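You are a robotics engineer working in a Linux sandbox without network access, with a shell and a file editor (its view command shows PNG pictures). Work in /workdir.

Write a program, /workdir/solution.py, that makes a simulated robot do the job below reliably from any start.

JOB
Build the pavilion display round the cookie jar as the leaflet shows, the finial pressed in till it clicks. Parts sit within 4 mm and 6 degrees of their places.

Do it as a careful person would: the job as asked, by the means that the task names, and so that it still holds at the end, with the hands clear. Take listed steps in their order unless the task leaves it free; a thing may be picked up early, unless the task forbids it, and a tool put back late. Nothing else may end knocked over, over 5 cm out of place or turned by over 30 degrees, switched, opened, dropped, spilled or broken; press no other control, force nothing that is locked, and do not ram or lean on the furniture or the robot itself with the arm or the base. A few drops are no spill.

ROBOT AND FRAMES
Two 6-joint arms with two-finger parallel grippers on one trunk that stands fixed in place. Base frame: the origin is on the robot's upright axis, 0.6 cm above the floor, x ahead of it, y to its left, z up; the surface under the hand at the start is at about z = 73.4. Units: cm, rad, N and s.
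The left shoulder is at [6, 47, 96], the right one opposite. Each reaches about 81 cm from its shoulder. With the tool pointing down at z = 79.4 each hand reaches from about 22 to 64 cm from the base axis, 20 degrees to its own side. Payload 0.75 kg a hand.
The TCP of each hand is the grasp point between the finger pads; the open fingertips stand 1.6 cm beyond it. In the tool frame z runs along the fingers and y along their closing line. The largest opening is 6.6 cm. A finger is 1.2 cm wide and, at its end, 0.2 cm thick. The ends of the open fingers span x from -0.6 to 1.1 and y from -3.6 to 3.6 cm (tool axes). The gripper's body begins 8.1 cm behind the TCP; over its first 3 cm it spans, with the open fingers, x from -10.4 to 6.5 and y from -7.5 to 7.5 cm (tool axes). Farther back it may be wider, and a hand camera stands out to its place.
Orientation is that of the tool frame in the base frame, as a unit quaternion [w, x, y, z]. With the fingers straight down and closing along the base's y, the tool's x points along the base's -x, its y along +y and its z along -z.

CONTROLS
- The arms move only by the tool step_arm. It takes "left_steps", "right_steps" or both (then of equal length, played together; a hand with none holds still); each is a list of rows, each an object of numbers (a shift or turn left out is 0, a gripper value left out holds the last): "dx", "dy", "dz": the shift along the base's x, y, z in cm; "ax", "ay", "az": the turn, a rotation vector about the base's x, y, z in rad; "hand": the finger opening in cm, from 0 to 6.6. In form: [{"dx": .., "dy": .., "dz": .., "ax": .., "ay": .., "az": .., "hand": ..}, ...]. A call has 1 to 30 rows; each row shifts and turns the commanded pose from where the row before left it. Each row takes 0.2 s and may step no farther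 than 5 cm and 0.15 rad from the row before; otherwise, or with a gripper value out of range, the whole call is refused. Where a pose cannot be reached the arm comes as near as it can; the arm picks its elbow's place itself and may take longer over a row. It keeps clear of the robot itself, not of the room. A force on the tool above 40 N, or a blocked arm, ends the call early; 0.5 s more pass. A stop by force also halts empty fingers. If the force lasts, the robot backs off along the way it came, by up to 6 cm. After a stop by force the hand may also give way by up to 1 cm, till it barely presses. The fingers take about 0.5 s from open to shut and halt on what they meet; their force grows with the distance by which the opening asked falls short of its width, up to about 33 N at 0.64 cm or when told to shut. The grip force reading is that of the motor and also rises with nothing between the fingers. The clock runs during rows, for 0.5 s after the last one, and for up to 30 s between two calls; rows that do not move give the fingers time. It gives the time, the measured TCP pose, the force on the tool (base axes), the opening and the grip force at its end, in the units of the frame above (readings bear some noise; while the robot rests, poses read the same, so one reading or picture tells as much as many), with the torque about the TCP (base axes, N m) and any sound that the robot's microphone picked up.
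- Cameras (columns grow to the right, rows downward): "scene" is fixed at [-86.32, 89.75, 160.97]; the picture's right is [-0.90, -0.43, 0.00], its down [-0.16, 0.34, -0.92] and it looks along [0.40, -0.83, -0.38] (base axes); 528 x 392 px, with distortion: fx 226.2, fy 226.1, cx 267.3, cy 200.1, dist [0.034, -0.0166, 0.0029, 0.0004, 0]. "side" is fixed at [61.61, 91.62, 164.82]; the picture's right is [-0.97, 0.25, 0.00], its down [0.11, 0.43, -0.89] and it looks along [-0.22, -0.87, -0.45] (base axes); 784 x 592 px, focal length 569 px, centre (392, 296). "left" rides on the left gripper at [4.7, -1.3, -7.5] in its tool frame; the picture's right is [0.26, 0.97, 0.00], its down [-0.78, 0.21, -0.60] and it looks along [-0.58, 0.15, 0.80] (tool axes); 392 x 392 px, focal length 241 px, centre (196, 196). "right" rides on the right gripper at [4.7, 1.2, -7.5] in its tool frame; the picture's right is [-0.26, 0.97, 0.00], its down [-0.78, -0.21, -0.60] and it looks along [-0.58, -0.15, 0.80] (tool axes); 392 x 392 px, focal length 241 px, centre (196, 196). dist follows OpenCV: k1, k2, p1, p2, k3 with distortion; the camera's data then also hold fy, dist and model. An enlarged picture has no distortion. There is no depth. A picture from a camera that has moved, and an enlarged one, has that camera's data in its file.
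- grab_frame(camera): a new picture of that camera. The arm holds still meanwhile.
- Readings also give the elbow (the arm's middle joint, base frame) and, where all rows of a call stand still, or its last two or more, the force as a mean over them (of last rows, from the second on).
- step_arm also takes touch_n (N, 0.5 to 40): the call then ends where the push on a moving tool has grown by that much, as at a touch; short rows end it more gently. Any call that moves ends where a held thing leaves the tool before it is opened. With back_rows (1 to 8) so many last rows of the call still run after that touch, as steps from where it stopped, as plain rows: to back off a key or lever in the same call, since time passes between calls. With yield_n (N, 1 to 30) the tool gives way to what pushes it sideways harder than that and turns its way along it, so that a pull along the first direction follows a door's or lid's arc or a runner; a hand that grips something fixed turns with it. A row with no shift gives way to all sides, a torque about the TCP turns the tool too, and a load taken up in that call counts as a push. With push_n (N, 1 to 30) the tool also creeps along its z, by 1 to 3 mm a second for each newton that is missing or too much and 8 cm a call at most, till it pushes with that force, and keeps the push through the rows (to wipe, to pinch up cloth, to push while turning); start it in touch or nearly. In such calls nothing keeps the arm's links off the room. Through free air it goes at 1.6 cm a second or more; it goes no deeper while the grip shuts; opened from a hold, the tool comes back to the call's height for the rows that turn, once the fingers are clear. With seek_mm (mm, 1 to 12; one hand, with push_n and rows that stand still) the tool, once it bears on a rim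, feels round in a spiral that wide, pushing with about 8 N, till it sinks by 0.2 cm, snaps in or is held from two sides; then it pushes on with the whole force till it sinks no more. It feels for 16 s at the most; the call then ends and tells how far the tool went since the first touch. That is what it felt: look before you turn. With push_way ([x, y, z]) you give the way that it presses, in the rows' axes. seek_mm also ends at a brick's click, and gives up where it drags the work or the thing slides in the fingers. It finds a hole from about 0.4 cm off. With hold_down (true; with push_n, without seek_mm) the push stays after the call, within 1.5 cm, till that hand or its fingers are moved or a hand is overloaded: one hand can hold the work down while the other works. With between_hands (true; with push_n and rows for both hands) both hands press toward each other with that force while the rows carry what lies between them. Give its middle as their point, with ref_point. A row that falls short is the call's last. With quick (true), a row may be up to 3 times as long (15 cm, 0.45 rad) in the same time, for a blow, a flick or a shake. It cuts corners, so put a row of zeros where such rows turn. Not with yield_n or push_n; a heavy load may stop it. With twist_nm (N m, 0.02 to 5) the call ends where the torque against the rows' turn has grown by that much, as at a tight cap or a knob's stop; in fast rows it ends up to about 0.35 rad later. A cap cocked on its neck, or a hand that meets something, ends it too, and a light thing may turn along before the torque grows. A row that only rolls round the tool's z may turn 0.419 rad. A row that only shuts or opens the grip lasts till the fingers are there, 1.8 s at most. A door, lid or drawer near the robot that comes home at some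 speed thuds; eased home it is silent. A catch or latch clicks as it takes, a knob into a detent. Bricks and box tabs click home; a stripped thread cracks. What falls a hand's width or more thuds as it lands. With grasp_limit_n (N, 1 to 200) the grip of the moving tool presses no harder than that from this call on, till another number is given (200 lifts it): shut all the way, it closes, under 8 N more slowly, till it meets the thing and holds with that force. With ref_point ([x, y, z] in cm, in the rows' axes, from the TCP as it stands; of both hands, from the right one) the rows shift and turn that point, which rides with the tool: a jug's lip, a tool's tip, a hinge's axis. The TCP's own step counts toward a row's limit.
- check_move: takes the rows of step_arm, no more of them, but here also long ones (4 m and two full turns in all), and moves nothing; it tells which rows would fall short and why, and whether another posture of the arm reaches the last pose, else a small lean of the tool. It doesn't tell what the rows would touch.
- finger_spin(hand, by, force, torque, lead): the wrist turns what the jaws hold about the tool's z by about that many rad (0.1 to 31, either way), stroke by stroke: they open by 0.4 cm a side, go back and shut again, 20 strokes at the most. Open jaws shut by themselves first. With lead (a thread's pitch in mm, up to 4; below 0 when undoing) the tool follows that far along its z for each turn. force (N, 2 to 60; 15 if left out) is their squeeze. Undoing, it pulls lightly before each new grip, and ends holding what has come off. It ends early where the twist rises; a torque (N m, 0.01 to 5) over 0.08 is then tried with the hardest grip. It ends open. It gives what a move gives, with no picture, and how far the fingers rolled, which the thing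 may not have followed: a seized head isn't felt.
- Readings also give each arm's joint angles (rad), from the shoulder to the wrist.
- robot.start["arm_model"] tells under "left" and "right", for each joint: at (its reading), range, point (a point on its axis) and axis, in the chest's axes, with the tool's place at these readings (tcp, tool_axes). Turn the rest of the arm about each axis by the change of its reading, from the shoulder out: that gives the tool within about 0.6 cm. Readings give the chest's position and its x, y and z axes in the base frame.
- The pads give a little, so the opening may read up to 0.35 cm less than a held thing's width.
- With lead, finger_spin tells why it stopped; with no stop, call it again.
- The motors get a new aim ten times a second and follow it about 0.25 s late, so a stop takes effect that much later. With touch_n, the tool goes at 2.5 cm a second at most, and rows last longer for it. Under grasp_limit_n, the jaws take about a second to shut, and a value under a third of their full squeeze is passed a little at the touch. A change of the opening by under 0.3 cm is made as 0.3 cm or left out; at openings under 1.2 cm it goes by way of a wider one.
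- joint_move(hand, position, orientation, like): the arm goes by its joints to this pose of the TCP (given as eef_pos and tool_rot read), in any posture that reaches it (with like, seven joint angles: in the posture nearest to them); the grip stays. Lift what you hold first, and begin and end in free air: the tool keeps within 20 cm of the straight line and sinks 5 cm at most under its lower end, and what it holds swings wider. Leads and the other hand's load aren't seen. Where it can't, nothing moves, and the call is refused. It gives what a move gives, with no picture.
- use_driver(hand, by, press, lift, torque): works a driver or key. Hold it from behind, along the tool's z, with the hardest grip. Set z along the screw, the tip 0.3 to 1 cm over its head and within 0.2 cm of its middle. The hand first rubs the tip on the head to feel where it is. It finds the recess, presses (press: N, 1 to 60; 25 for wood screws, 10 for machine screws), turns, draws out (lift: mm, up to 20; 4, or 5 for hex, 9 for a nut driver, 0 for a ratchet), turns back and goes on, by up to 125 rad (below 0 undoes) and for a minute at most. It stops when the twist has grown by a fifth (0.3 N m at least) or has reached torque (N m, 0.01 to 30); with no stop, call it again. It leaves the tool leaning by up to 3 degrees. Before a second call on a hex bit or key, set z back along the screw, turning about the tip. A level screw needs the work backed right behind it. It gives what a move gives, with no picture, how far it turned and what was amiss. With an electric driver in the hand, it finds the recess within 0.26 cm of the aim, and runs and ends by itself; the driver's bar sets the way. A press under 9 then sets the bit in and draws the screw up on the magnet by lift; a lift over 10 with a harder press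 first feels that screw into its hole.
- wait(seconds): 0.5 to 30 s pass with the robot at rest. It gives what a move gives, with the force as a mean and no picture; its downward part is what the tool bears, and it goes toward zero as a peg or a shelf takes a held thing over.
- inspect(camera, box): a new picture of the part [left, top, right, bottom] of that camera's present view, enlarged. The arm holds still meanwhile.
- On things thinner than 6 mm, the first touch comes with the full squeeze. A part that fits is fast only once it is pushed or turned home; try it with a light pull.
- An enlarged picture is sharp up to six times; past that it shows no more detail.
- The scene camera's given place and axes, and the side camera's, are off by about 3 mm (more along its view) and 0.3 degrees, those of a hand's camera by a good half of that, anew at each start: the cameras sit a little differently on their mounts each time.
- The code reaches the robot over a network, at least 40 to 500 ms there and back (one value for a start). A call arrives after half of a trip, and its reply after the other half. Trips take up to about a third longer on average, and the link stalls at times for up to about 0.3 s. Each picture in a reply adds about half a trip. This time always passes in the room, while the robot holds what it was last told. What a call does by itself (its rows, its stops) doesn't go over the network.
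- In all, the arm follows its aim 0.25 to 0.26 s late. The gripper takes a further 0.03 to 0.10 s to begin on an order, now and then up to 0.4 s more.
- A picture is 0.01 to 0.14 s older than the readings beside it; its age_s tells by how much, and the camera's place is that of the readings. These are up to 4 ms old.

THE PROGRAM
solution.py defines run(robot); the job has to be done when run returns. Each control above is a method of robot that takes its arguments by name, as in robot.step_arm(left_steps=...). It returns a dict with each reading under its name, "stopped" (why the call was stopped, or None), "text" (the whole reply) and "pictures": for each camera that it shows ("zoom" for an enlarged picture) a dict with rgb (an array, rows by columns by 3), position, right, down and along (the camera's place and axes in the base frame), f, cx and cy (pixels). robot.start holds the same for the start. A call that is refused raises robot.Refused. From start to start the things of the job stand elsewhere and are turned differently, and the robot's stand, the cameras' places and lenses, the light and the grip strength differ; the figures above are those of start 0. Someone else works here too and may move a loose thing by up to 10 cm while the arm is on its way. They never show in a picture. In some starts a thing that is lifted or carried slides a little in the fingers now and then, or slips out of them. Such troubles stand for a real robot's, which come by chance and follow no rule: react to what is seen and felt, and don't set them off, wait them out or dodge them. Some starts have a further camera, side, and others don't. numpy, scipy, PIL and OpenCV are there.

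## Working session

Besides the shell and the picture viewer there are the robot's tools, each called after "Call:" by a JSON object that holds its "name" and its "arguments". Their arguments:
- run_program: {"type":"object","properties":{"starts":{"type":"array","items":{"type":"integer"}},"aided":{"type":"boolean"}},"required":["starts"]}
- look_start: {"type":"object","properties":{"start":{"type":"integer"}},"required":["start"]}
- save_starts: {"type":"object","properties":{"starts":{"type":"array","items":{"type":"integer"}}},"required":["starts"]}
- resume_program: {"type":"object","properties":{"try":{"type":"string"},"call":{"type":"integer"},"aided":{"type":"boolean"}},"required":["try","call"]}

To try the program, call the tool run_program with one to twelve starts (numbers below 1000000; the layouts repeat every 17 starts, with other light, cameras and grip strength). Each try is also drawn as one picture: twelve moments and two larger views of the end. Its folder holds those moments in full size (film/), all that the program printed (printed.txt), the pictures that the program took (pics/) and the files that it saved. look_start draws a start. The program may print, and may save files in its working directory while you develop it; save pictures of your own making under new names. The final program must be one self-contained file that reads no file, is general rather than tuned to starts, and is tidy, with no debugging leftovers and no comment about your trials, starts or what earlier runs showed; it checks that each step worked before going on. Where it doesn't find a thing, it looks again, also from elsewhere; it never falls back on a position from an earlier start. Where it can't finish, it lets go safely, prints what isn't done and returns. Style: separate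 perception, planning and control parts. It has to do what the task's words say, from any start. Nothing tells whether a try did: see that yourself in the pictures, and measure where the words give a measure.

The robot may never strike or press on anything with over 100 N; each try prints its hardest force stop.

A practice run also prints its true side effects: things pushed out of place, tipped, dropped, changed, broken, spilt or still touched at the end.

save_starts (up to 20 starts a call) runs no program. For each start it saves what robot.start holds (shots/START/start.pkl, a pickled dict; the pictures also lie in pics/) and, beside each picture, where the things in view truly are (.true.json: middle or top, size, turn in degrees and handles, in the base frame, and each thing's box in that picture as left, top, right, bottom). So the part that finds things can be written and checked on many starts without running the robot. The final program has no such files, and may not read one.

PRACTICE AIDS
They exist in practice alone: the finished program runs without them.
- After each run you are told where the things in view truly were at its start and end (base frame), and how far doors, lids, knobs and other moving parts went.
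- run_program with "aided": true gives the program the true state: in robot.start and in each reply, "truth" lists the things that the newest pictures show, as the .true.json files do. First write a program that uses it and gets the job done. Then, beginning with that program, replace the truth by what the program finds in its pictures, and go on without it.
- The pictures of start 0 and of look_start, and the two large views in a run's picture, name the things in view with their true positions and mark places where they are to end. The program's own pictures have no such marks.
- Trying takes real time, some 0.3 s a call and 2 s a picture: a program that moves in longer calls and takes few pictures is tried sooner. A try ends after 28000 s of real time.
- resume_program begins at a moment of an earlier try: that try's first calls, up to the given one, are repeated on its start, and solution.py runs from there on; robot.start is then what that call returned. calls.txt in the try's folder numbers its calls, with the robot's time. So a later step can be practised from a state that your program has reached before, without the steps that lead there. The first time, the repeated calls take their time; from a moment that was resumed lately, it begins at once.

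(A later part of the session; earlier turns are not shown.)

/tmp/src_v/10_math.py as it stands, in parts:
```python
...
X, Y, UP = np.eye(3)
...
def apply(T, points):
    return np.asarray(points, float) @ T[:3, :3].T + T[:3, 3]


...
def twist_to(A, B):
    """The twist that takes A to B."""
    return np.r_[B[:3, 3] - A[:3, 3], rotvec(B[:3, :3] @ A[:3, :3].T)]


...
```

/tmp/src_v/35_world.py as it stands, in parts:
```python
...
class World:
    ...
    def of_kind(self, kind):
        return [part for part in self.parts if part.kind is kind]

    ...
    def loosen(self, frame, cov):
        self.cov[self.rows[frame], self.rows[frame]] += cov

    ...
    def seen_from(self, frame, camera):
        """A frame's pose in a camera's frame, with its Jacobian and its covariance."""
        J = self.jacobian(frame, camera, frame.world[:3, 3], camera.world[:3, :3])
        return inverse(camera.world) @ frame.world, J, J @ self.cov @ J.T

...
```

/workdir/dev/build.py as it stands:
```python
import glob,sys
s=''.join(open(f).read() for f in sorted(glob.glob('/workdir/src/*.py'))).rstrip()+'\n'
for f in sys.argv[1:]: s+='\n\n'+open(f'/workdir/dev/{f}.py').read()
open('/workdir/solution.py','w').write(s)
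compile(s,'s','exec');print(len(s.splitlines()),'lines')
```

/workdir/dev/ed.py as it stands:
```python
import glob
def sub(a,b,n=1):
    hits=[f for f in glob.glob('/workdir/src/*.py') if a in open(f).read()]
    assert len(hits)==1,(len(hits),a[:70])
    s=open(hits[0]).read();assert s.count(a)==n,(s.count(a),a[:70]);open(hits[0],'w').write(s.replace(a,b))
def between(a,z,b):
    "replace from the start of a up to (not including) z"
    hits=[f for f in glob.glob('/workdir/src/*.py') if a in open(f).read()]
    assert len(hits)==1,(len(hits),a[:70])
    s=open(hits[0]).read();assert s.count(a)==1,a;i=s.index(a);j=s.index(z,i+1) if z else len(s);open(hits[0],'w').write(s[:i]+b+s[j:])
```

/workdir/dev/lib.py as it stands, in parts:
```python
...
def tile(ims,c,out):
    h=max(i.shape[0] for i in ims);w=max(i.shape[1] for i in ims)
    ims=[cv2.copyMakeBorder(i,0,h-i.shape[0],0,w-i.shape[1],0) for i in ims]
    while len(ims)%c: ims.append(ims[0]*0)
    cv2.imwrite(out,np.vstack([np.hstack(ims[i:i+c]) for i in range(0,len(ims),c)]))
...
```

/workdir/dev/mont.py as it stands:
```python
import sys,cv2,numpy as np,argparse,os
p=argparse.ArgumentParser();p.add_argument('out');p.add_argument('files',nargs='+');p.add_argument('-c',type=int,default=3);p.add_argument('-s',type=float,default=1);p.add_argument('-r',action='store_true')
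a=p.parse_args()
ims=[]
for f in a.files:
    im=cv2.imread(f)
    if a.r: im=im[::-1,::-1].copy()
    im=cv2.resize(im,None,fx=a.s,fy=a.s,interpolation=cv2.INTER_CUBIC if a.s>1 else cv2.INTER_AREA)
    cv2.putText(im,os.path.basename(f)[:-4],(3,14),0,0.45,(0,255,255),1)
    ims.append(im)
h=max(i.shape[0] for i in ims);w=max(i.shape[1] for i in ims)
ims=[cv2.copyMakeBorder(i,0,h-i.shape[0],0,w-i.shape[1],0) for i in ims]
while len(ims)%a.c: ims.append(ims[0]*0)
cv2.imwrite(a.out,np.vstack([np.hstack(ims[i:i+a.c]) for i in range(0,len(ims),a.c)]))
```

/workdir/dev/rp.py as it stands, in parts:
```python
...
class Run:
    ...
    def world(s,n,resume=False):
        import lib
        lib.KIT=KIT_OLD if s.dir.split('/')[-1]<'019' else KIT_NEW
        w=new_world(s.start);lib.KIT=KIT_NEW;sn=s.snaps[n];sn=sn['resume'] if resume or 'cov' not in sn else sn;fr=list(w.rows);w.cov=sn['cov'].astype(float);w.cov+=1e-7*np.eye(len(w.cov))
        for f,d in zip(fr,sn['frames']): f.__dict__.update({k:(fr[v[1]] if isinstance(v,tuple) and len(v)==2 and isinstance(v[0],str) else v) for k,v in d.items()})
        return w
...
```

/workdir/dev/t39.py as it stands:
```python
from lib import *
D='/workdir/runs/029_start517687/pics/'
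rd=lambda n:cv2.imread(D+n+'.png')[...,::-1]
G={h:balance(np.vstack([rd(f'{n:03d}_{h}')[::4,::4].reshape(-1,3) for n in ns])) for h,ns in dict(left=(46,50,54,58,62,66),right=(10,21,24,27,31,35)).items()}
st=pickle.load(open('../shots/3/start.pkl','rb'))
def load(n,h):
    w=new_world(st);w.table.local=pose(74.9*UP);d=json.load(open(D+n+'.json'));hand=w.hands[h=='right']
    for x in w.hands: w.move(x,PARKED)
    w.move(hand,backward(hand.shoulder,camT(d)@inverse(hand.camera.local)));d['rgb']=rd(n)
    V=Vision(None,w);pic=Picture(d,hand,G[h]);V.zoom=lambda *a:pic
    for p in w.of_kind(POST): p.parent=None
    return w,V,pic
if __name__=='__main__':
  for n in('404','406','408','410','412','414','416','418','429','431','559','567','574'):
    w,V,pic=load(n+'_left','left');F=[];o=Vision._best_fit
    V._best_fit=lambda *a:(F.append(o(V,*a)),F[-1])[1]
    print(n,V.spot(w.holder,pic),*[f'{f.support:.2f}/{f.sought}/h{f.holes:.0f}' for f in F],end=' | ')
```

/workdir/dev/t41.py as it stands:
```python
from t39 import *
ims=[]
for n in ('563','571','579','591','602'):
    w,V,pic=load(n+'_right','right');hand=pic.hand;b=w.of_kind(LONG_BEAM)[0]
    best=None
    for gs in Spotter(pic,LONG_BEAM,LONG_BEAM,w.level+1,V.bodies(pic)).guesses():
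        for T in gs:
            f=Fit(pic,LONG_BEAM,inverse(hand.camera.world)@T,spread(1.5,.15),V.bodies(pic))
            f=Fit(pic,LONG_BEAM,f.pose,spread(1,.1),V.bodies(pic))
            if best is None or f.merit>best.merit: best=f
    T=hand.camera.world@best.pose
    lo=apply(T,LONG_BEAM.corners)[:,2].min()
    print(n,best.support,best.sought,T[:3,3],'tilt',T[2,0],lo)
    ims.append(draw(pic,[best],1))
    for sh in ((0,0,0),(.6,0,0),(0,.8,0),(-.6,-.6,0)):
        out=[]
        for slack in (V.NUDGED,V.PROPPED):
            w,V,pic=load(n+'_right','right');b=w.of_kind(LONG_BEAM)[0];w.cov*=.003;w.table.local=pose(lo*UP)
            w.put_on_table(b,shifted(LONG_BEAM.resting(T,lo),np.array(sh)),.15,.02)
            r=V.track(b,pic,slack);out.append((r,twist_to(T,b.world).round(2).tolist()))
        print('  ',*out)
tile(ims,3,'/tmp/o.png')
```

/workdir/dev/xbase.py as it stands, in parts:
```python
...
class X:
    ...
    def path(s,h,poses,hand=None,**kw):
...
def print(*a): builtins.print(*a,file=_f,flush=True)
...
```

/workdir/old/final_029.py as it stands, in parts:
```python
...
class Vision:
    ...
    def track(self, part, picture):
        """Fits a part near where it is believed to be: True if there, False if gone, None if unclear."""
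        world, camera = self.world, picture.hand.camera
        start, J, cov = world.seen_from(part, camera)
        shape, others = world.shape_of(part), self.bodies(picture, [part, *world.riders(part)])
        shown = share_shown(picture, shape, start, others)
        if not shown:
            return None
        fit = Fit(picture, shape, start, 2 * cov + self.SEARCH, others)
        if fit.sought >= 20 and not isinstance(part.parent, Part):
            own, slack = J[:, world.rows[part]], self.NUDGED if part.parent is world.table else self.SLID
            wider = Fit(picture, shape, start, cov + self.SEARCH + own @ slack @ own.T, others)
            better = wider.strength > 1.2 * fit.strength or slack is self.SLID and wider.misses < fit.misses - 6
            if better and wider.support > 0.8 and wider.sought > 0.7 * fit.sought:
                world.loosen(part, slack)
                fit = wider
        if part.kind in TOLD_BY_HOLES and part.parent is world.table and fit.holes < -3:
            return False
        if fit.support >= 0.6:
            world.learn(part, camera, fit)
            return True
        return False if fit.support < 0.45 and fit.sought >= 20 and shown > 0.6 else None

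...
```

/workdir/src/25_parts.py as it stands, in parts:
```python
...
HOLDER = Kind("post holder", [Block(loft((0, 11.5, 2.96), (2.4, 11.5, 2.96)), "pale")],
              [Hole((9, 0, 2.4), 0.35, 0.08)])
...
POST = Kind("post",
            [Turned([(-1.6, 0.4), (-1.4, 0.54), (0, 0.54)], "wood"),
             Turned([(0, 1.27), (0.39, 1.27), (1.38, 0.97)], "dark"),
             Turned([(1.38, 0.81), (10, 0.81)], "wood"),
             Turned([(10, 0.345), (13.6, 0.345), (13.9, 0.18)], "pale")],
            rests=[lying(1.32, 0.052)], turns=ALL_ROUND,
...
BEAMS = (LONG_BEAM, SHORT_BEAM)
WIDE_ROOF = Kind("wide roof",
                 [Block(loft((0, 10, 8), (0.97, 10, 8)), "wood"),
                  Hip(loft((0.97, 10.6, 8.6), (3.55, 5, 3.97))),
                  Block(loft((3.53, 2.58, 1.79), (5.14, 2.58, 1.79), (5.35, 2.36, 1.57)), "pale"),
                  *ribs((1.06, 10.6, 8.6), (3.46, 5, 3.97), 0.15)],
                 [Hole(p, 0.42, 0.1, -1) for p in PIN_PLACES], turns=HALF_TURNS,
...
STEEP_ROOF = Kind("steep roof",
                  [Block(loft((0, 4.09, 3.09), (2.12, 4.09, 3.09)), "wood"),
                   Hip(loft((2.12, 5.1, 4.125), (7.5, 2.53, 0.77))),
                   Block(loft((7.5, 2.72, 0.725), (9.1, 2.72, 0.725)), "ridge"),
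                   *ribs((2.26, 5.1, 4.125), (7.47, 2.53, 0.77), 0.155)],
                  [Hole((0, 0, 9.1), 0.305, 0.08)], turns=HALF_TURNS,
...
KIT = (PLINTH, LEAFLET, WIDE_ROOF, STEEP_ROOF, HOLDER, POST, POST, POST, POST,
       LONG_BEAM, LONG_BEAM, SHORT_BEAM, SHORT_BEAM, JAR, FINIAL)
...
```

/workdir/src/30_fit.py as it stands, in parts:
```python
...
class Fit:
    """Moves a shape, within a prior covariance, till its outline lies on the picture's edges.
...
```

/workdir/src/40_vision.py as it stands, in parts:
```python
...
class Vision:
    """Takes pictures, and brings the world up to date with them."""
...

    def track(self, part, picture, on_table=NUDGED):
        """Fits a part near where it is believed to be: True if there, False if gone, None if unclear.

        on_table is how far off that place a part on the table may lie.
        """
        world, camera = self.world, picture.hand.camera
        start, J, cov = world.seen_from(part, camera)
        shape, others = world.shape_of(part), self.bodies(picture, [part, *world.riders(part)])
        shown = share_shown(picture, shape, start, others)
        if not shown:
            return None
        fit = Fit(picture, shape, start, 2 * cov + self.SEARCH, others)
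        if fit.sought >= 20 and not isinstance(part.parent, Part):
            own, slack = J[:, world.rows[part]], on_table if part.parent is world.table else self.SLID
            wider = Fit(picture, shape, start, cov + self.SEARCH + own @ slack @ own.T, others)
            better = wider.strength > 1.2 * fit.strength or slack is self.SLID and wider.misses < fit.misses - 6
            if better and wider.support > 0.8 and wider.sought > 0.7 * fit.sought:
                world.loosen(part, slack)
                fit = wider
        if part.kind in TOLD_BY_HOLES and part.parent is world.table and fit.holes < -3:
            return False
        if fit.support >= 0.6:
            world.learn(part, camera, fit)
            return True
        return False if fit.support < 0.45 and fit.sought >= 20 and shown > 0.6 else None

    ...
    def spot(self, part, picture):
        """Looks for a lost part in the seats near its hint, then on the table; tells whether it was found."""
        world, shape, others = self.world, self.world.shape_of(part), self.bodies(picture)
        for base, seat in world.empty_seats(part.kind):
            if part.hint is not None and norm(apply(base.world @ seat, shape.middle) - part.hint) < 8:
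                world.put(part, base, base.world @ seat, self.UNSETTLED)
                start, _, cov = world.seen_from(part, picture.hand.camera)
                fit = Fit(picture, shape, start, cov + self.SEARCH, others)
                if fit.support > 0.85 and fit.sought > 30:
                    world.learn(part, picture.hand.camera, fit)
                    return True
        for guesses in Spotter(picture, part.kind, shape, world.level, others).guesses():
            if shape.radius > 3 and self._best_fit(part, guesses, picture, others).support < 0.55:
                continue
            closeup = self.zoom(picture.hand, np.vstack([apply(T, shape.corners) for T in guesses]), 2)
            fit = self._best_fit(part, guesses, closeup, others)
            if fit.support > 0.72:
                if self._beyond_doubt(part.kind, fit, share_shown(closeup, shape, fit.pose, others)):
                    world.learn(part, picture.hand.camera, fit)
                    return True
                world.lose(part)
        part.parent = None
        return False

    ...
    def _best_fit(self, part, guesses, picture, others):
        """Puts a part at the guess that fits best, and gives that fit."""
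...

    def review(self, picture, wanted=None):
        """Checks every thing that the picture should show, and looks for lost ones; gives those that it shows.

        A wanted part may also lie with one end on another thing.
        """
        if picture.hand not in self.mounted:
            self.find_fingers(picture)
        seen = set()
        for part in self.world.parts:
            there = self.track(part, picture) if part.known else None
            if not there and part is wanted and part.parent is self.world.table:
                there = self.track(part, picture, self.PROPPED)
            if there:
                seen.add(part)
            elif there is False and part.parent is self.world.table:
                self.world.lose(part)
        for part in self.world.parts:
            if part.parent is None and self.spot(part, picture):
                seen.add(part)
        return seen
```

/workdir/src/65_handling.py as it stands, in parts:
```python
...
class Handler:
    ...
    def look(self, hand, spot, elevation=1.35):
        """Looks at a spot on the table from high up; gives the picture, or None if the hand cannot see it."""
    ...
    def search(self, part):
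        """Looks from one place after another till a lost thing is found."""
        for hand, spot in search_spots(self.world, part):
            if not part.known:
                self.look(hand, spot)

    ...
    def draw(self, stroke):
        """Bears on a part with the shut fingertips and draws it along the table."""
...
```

View /tmp/o.png

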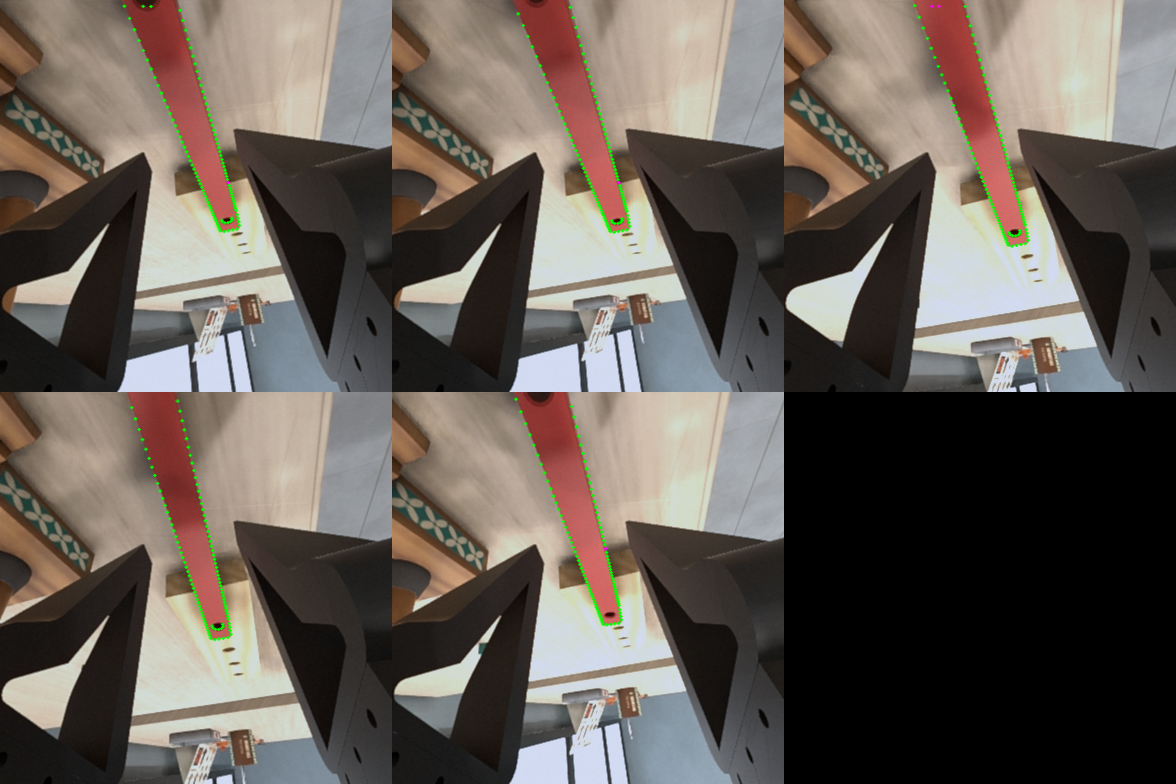

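```bash
cd /workdir/runs/030_start198125; ls | grep -E "069|070|0712|0756|076" | tr '\n' ' '; python ../../dev/mont.py /tmp/o2.png f0693.jpg f0699.jpg f0707.jpg f0712.jpg f0756.jpg f0760.jpg -c 3 -s 1.0; python -c "
import cv2;print(cv2.imread('/tmp/o2.png').shape)"
```

```text
f0070.jpg f0693.jpg f0694.jpg f0696.jpg f0697.jpg f0699.jpg f0700.jpg f0702.jpg f0703.jpg f0705.jpg f0707.jpg f0708.jpg f0712.jpg f0756.jpg f0760.jpg f0764.jpg (1280, 1920, 3)
```

View /tmp/o2.png

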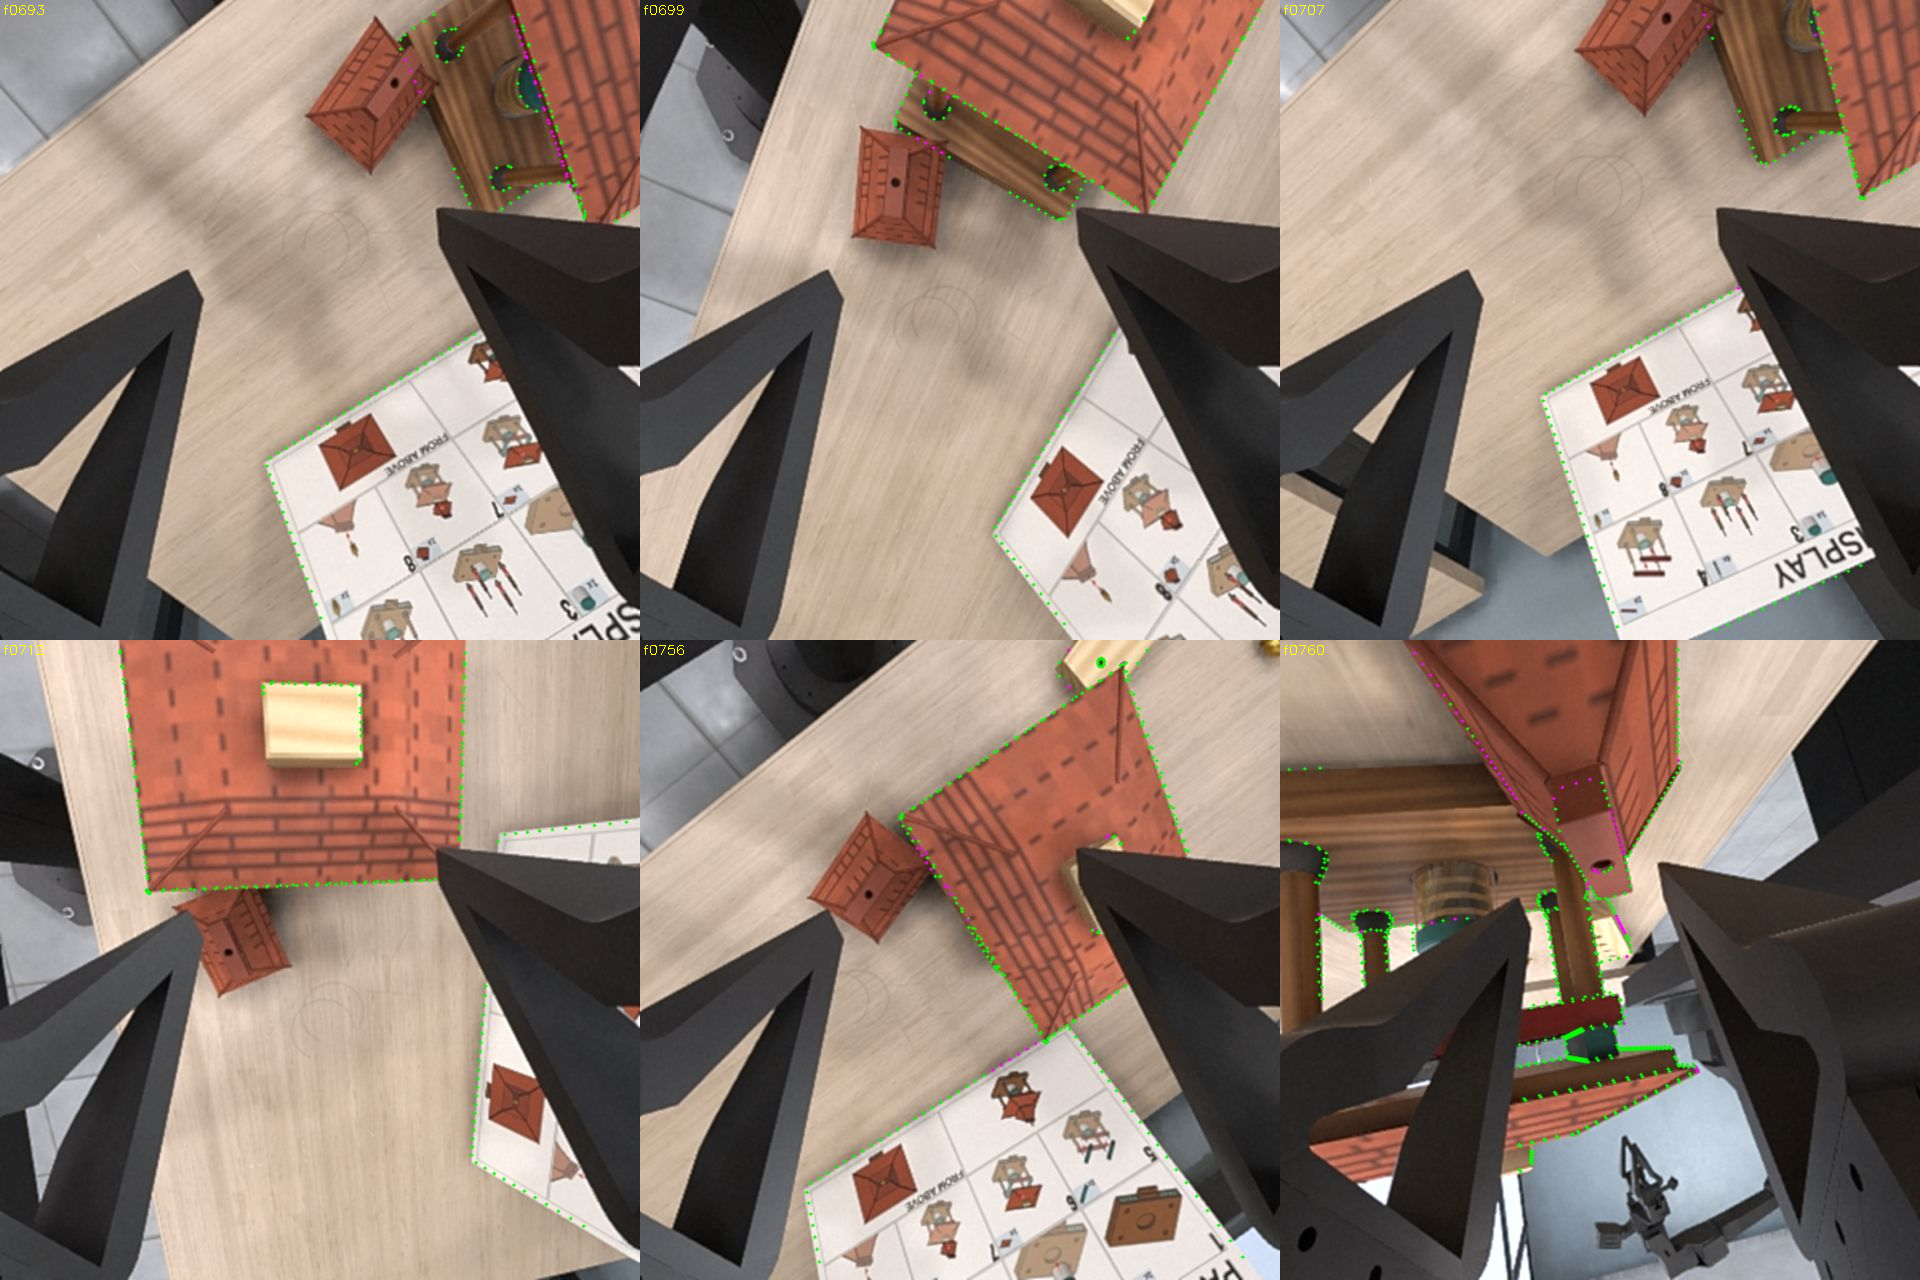

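```bash
cd /workdir/dev; cat rp.py | head -50; grep -n "TOLD_BY_HOLES\|^BEAMS\|^KIT" ../src/25_parts.py; sed -n 135,153p ../src/25_parts.py
```

```text
from lib import *
import zlib,copy
KIT_NEW=KIT;KIT_OLD=KIT[:5]+(JAR,)+KIT[5:-2]+KIT[-1:]
class Run:
    def __init__(s,name):
        s.dir=f'/workdir/runs/{name}';d=pickle.loads(zlib.decompress(open(s.dir+'/snaps.pkz','rb').read()));s.start,s.snaps=d['start'],d['snaps']
        fs=sorted([f for f in glob.glob(s.dir+'/pics/*.png') if not os.path.basename(f).startswith('000')],key=lambda f:int(os.path.basename(f).split('_')[0]))
        ns=sorted(n for n,v in s.snaps.items() if 'hand' in v);s.files=dict(zip(ns,fs[len(fs)-len(ns):]))
    def world(s,n,resume=False):
        import lib
        lib.KIT=KIT_OLD if s.dir.split('/')[-1]<'019' else KIT_NEW
        w=new_world(s.start);lib.KIT=KIT_NEW;sn=s.snaps[n];sn=sn['resume'] if resume or 'cov' not in sn else sn;fr=list(w.rows);w.cov=sn['cov'].astype(float);w.cov+=1e-7*np.eye(len(w.cov))
        for f,d in zip(fr,sn['frames']): f.__dict__.update({k:(fr[v[1]] if isinstance(v,tuple) and len(v)==2 and isinstance(v[0],str) else v) for k,v in d.items()})
        return w
    def pic(s,n,w=None):
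        w=w or s.world(n);sn=s.snaps[n];i=int(sn['hand']=='right')
        return w,Picture(dict(sn['cam'],rgb=cv2.imread(s.files[n])[...,::-1]),w.hands[i],sn['gains'][i])
81:BEAMS = (LONG_BEAM, SHORT_BEAM)
113:KIT = (PLINTH, LEAFLET, WIDE_ROOF, STEEP_ROOF, HOLDER, POST, POST, POST, POST,
116:TOLD_BY_HOLES = (HOLDER, *BEAMS)

def finger(side, opening=0.0):
    """The solids of one finger, in the tool's frame."""
    blade = np.vstack([grid((-0.17, 0.8), (0, 0.22), [1.6]), grid((-1.97, 1.9), (0.48, 2.32), [-3.6])])
    root = np.vstack([grid((-2.07, 2.0), (0.38, 2.42), [-3.5]), grid((-2.1, 2.9), (0.3, 2.8), (-4.6, -8))])
    blade, root = ((corners + opening / 2 * Y) * (1, side, 1) for corners in (blade, root))
    return [Block(blade, "dark"), Solid(root)]


FINGERS = {side: Shape(finger(side), spacing=1.5) for side in (-1, 1)}
LENS = Shape([Solid(grid((3, 6.8), (-3, 3), (-11, -6.8)))], spacing=1.5)
GRIPPER = Shape([Solid(grid((-4, 4), (-7.8, 7.8), (-12, -7.9))),
                 Solid(grid((-10.8, 0), (-3, 3), (-15, -7.9))),
                 Solid(grid((-3.8, 3.8), (-3.5, 3.5), (-23, -12)))], spacing=1.5)
LINK = Shape([Solid(grid((-3.2, 3.2), (-4, 4), (-3, 32)))], spacing=2)
# The front of the deck that the arms stand on, from midway between the shoulders.
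DECK = Shape([Solid(grid((6, 13), (-66, 66), (-18, -12.2)))], spacing=1.5)
```

```bash
cd /workdir/dev; sed -n 112,117p ../src/25_parts.py; cat > /tmp/e.py <<'EOF'
from ed import *
sub("own, slack = J[:, world.rows[part]], on_table if part.parent is world.table else self.SLID","own, slack = J[:, world.rows[part]], self.NUDGED if part.parent is world.table else self.SLID")
sub('''    def track(self, part, picture, on_table=NUDGED):
        """Fits a part near where it is believed to be: True if there, False if gone, None if unclear.

        on_table is how far off that place a part on the table may lie.
        """
''','''    def track(self, part, picture, wanted=False):
        """Fits a part near where it is believed to be: True if there, False if gone, None if unclear."""
''')
sub('''                fit = wider
''','''                fit = wider
        if wanted and part.parent is world.table:
            fit = self._or_propped(part, fit, picture, others)
''')
sub('''            there = self.track(part, picture) if part.known else None
            if not there and part is wanted and part.parent is self.world.table:
                there = self.track(part, picture, self.PROPPED)
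''','''            there = self.track(part, picture, part is wanted) if part.known else None
''')
sub('''gives those that it shows.

        A wanted part may also lie with one end on another thing.
        """
''','''gives those that it shows.

        The wanted part, which a hand is about to take, gets a more thorough look.
        """
''')
sub('''            fit = self._best_fit(part, guesses, closeup, others)
''','''            fit = self._best_fit(part, guesses, closeup, others)
            if part.hint is not None:
                fit = self._or_propped(part, fit, closeup, others)
''')
sub('''    def review(self, picture, wanted=None):
''','''    def _or_propped(self, part, fit, picture, others):
        """Replaces a poor fit of a part on the table, if it fits well with one end up on another thing."""
        if part.kind in PROPPABLE and fit.support < 0.8:
            start, J, _ = self.world.seen_from(part, picture.hand.camera)
            own = J[:, self.world.rows[part]]
            for T in (start, fit.pose):
                propped = Fit(picture, fit.shape, T, self.SEARCH + own @ self.PROPPED @ own.T, others)
                if propped.support > 0.88 and propped.sought > max(0.7 * fit.sought, 40):
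                    self.world.loosen(part, self.PROPPED)
                    return propped
        return fit

    def review(self, picture, wanted=None):
''')
sub('''TOLD_BY_HOLES = (HOLDER, *BEAMS)
''','''TOLD_BY_HOLES = (HOLDER, *BEAMS)
# Parts that are long enough to come to lie with one end up on another thing.
PROPPABLE = (POST, *BEAMS, WIDE_ROOF, STEEP_ROOF)
''')
EOF
PYTHONPATH=. python /tmp/e.py
sed -i 's/for slack in (V.NUDGED,V.PROPPED)/for slack in (False,True)/' t41.py;  python t41.py | sed -E 's/^   \([A-Za-z]+, \[[^]]*\]\)//'
cat > t42.py <<'EOF'
from rp import *
R=Run('030_start198125');ims=[]
for n in (693,699,702,707,712,717,750,753,756,760,764):
    w,pic=R.pic(n);V=Vision(None,w);p=w.of_kind(STEEP_ROOF)[0];F=[];_l=w.learn
    w.learn=lambda f,c,fit:(F.append(fit),_l(f,c,fit))
    if n<760:
        z=R.pic(n+1,w)[1];V.zoom=lambda *a:z;r=V.spot(p,pic)
    else: r=V.track(p,pic,True)
    print(n,r,r and (round(F[-1].support,2),p.middle,p.world[:3,2]))
    if r: ims.append(draw(F[-1].scan.picture,F[-1:],1))
tile(ims,4,'/tmp/o.png')
EOF
python t42.py
```

```text
KIT = (PLINTH, LEAFLET, WIDE_ROOF, STEEP_ROOF, HOLDER, POST, POST, POST, POST,
       LONG_BEAM, LONG_BEAM, SHORT_BEAM, SHORT_BEAM, JAR, FINIAL)
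# Kinds whose outline does not tell which way round they lie.
TOLD_BY_HOLES = (HOLDER, *BEAMS)
HOLDER_SEATS = pose(grid((-9, -4.5, 0, 4.5), [0], [2.4]))
563 0.9942693052571299 106 [37.117  3.152 77.883] tilt 0.19993533618077433 75.39142284892566
 (True, [0.0, 0.01, -0.02, 0.0, 0.0, 0.0])
 (True, [0.14, 0.27, -0.91, -0.01, 0.11, 0.02])
 (True, [0.01, 0.03, -0.03, 0.0, 0.0, 0.0])
 (True, [0.06, 0.26, -0.08, -0.0, 0.01, 0.0])
571 0.9935769855546532 103 [37.25   3.669 77.714] tilt 0.19731810975238634 75.22279142445967
 (True, [-0.08, -0.32, 0.05, 0.0, -0.01, -0.0])
 (False, [0.6, 0.0, -1.69, -0.21, -0.03, 0.0])
 (True, [0.08, 0.32, -0.11, 0.0, 0.02, 0.0])
 (True, [-0.09, -0.34, 0.07, 0.0, -0.01, -0.0])
579 0.9813181873111199 107 [36.905  3.862 77.547] tilt 0.19827088491754405 75.04583138795994
 (True, [0.01, 0.05, -0.02, -0.0, 0.0, 0.0])
 (True, [0.03, 0.09, -0.04, -0.0, 0.0, 0.0])
 (True, [0.04, 0.18, -0.03, -0.01, 0.0, -0.0])
 (True, [-0.02, -0.07, 0.03, -0.0, -0.0, -0.0])
591 0.9979057787490708 102 [36.92   3.794 77.444] tilt -0.21344839171034263 74.817784848426
 (False, [0.0, 0.0, -1.83, -0.22, -0.03, -0.0])
 (True, [0.03, 0.11, -0.06, 0.0, 0.01, 0.0])
 (True, [0.03, 0.12, -0.06, -0.0, 0.0, 0.0])
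 (True, [-0.03, -0.09, 0.05, -0.01, -0.01, -0.0])
602 0.9907334679360364 97 [37.267  3.71  77.666] tilt -0.1963769669336197 75.18366296765345
 (True, [-0.02, -0.08, -0.03, 0.01, -0.0, 0.0])
 (True, [-0.33, -1.72, -0.46, 0.01, 0.0, 0.0])
 (True, [0.03, 0.13, -0.06, 0.0, 0.01, 0.0])
 (True, [-0.27, -0.88, 0.34, -0.01, -0.01, -0.0])
693 True (np.float64(0.91), array([ 39.676, -19.718,  79.21 ]), array([-0.   , -0.004,  1.   ]))
699 True (np.float64(0.89), array([ 39.544, -19.085,  79.094]), array([-0.001, -0.003,  1.   ]))
702 True (np.float64(0.97), array([ 39.853, -18.784,  80.148]), array([-0.   , -0.07 ,  0.998]))
707 False False
712 False False
717 True (np.float64(0.97), array([ 39.603, -18.42 ,  80.118]), array([-0.007, -0.061,  0.998]))
750 True (np.float64(0.93), array([ 39.447, -20.381,  79.264]), array([-0.   , -0.002,  1.   ]))
753 True (np.float64(0.96), array([ 39.896, -18.485,  80.216]), array([-0.   , -0.068,  0.998]))
756 True (np.float64(0.83), array([ 39.579, -18.584,  79.019]), array([-0.002, -0.002,  1.   ]))
760 True (np.float64(0.96), array([ 39.734, -18.576,  79.487]), array([ 0.007, -0.072,  0.997]))
764 True (np.float64(0.98), array([ 39.843, -18.608,  79.412]), array([ 0.001, -0.07 ,  0.998]))
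```

```bash
cd /workdir/dev; cat > t43.py <<'EOF'
from rp import *
R=Run('030_start198125');ims=[]
o=Vision._or_propped
def op(s,p,fit,pic,others):
    r=o(s,p,fit,pic,others);C=pic.hand.camera.world
    for f in (fit,r): print('   ',f'{f.support:.2f} {f.sought}',(C@f.pose)[:3,3],(C@f.pose)[:3,2])
    return r
Vision._or_propped=op
for n in (693,699,702,717,750,753,756):
    w,pic=R.pic(n);V=Vision(None,w);V.mounted=set(w.hands);p=w.of_kind(STEEP_ROOF)[0]
    z=R.pic(n+1,w)[1];V.zoom=lambda *a:z;r=p in V.review(pic)
    print(n,r,r and (p.world[:3,3],p.world[:3,2]),z.f)
EOF
python t43.py
```

```text
    0.62 176 [ 39.801 -18.41   74.717] [-0.005 -0.003  1.   ]
    0.97 178 [ 39.82  -18.412  75.643] [ 0.002 -0.068  0.998]
693 True (array([ 39.818, -18.389,  75.584]), array([ 0.002, -0.068,  0.998])) 694.6
    0.61 176 [ 39.763 -18.359  74.481] [-0.005 -0.014  1.   ]
    0.97 189 [ 39.887 -18.209  75.624] [-0.002 -0.064  0.998]
699 True (array([ 39.883, -18.201,  75.566]), array([-0.002, -0.064,  0.998])) 726.7
    0.62 168 [ 39.825 -18.422  74.658] [-0.005 -0.003  1.   ]
    0.97 164 [ 39.798 -18.435  75.651] [ 0.    -0.068  0.998]
702 True (array([ 39.799, -18.412,  75.59 ]), array([ 0.   , -0.068,  0.998])) 670.0
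    0.63 188 [ 39.784 -18.24   74.765] [-0.007  0.003  1.   ]
    0.63 188 [ 39.784 -18.24   74.765] [-0.007  0.003  1.   ]
717 False False 882.9
    0.58 182 [ 39.83  -18.399  74.291] [ 0.006 -0.007  1.   ]
    0.96 193 [ 39.696 -18.287  75.643] [-0.002 -0.065  0.998]
750 True (array([ 39.706, -18.276,  75.583]), array([-0.002, -0.065,  0.998])) 774.4
    0.62 174 [ 39.74  -18.423  74.396] [-0.002 -0.012  1.   ]
    0.96 181 [ 39.881 -18.271  75.635] [ 0.001 -0.062  0.998]
753 True (array([ 39.877, -18.263,  75.572]), array([ 0.001, -0.062,  0.998])) 715.7
    0.73 184 [ 39.757 -18.28   74.995] [-0.011  0.003  1.   ]
    0.94 186 [ 39.719 -18.11   75.573] [ 0.001 -0.058  0.998]
756 True (array([ 39.725, -18.113,  75.513]), array([ 0.001, -0.058,  0.998])) 761.9
```

```bash
cd /workdir/dev; cat > t44.py <<'EOF'
from rp import *
import re
o=Vision._or_propped;N=0
def op(s,p,fit,pic,others):
    r=o(s,p,fit,pic,others);C=pic.hand.camera.world
    print(name,n,p.kind.name,f'{fit.support:.2f}', '' if r is fit else (f'-> {r.support:.2f}',twist_to(p.world,C@r.pose)))
    return r
Vision._or_propped=op
for d in sorted(glob.glob('../runs/02[3-7]_*')+glob.glob('../runs/030_*')):
    name=os.path.basename(d);tgt=None;R=None
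    for l in open(d+'/out.txt'):
        m=re.search(r'\] (PICK|DRAW|LAY) (\w+) (\w+)',l)
        if m: tgt,h=m.group(2),m.group(3)[0];mode=m.group(1)
        elif re.search(r'\] (SET|SEARCH)|held',l): tgt=None
        m=tgt and re.search(r'see #(\d+)'+h+r'.*\b'+tgt+r'[=?!](\d+)',l)
        if m:
            N+=1
            if int(m.group(2))<82 and tgt[:3] not in('jar','fin','pli'):
                n=int(m.group(1));R=R or Run(name)
                if n not in R.files: continue
                w,pic=R.pic(n);k=[k for k in KIT if k.name.startswith(tgt.rstrip('0123'))][0];p=w.of_kind(k)[int(tgt[-1]) if tgt[-1].isdigit() else 0]
                if p.parent is w.table: Vision(None,w).track(p,pic,True)
print(N)
EOF
python t44.py
```

```text
023_start2002 321 long beam 0.00 
023_start2003 519 short beam 0.00 
023_start2004 570 short beam 0.80 ('-> 0.91', array([ 0.16 , -0.101, -0.054, -0.069,  0.022,  0.001]))
023_start2005 675 steep roof 0.04 
023_start2013 516 short beam 0.38 
024_start183849 498 short beam 0.05 
024_start357419 396 long beam 0.00 
024_start358249 569 short beam 0.78 ('-> 0.91', array([ 0.026,  0.107,  0.017,  0.164,  0.045, -0.001]))
024_start469122 426 long beam 0.70 
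024_start469122 430 long beam 0.75 
024_start469122 454 long beam 0.72 
024_start469122 457 long beam 0.52 
024_start469122 465 long beam 0.77 ('-> 0.99', array([ 0.029, -0.278, -0.086,  0.011,  0.004,  0.002]))
024_start469122 650 short beam 0.78 
024_start649510 628 wide roof 0.16 
024_start724258 109 short beam 0.14 
024_start724258 616 short beam 0.76 
024_start895640 88 short beam 0.00 Traceback (most recent call last):
  File "/workdir/dev/t44.py", line 11, in <module>
    for l in open(d+'/out.txt'):
             ~~~~^^^^^^^^^^^^^^
FileNotFoundError: [Errno 2] No such file or directory: '../runs/025_start132109/out.txt'
```

```bash
cd /workdir/dev; cat > /tmp/e.py <<'EOF'
from ed import *
sub("if part.kind in PROPPABLE and fit.support < 0.8:","if part.kind in PROPPABLE and fit.support < 0.75:")
sub("if propped.support > 0.88 and propped.sought","if propped.support > max(0.88, fit.support + 0.2) and propped.sought")
EOF
PYTHONPATH=. python /tmp/e.py; sed -i "s/02\[3-7\]_/02[67]_/" t44.py; python t44.py; python t43.py | grep -v "^  "; python build.py log s1; python -c "
import secrets;print([secrets.randbelow(1000000) for _ in range(8)])"
```

```text
026_start794646 392 long beam 0.20 
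027_start278122 665 short beam 0.75 ('-> 0.99', array([-0.128,  0.116, -0.093,  0.121,  0.026, -0.004]))
027_start53898 99 long beam 0.00 
027_start794646 573 short beam 0.77 
030_start181213 89 short beam 0.18 
030_start198125 584 short beam 0.73 ('-> 1.00', array([ 0.025,  0.126, -0.03 ,  0.089,  0.061, -0.006]))
030_start198125 760 steep roof 0.76 
030_start198125 764 steep roof 0.74 ('-> 0.98', array([ 0.128, -0.103,  0.348,  0.068,  0.003,  0.002]))
030_start846727 530 short beam 0.78 
030_start983449 871 steep roof 0.10 
1310
693 True (array([ 39.818, -18.389,  75.584]), array([ 0.002, -0.068,  0.998])) 694.6
699 True (array([ 39.883, -18.201,  75.566]), array([-0.002, -0.064,  0.998])) 726.7
702 True (array([ 39.799, -18.412,  75.59 ]), array([ 0.   , -0.068,  0.998])) 670.0
717 False False 882.9
750 True (array([ 39.706, -18.276,  75.583]), array([-0.002, -0.065,  0.998])) 774.4
753 True (array([ 39.877, -18.263,  75.572]), array([ 0.001, -0.062,  0.998])) 715.7
756 True (array([ 39.725, -18.113,  75.513]), array([ 0.001, -0.058,  0.998])) 761.9
2560 lines
[705986, 470654, 138156, 59303, 372454, 918561, 116334, 646653]
```

```bash
cd /workdir/dev; cat > /tmp/e.py <<'EOF'
from ed import *
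sub("if part.kind in PROPPABLE and fit.support < 0.75:","if part.kind in PROPPABLE and fit.support < 0.8:")
sub('''                if propped.support > max(0.88, fit.support + 0.2) and propped.sought''','''                rise = (apply(picture.hand.camera.world @ propped.pose, part.kind.middle) - part.middle) @ UP
                if rise > 0.3 and propped.support > 0.88 and propped.sought''')
EOF
PYTHONPATH=. python /tmp/e.py; sed -i "s/02\[67\]_/02[3467]_/" t44.py; python t44.py | grep -e "->"; python t43.py | grep -v "^  " | cut -c1-12; python t41.py | sed -E 's/^   \([A-Za-z]+, \[[^]]*\]\)//' | grep -c True; python build.py log s1
```

```text
030_start198125 760 steep roof 0.76 ('-> 0.96', array([-0.056,  0.056,  0.518,  0.072,  0.009,  0.001]))
030_start198125 764 steep roof 0.74 ('-> 0.98', array([ 0.128, -0.103,  0.348,  0.068,  0.003,  0.002]))
693 True (ar
699 True (ar
702 True (ar
717 False Fa
750 True (ar
753 True (ar
756 True (ar
18
2561 lines
```

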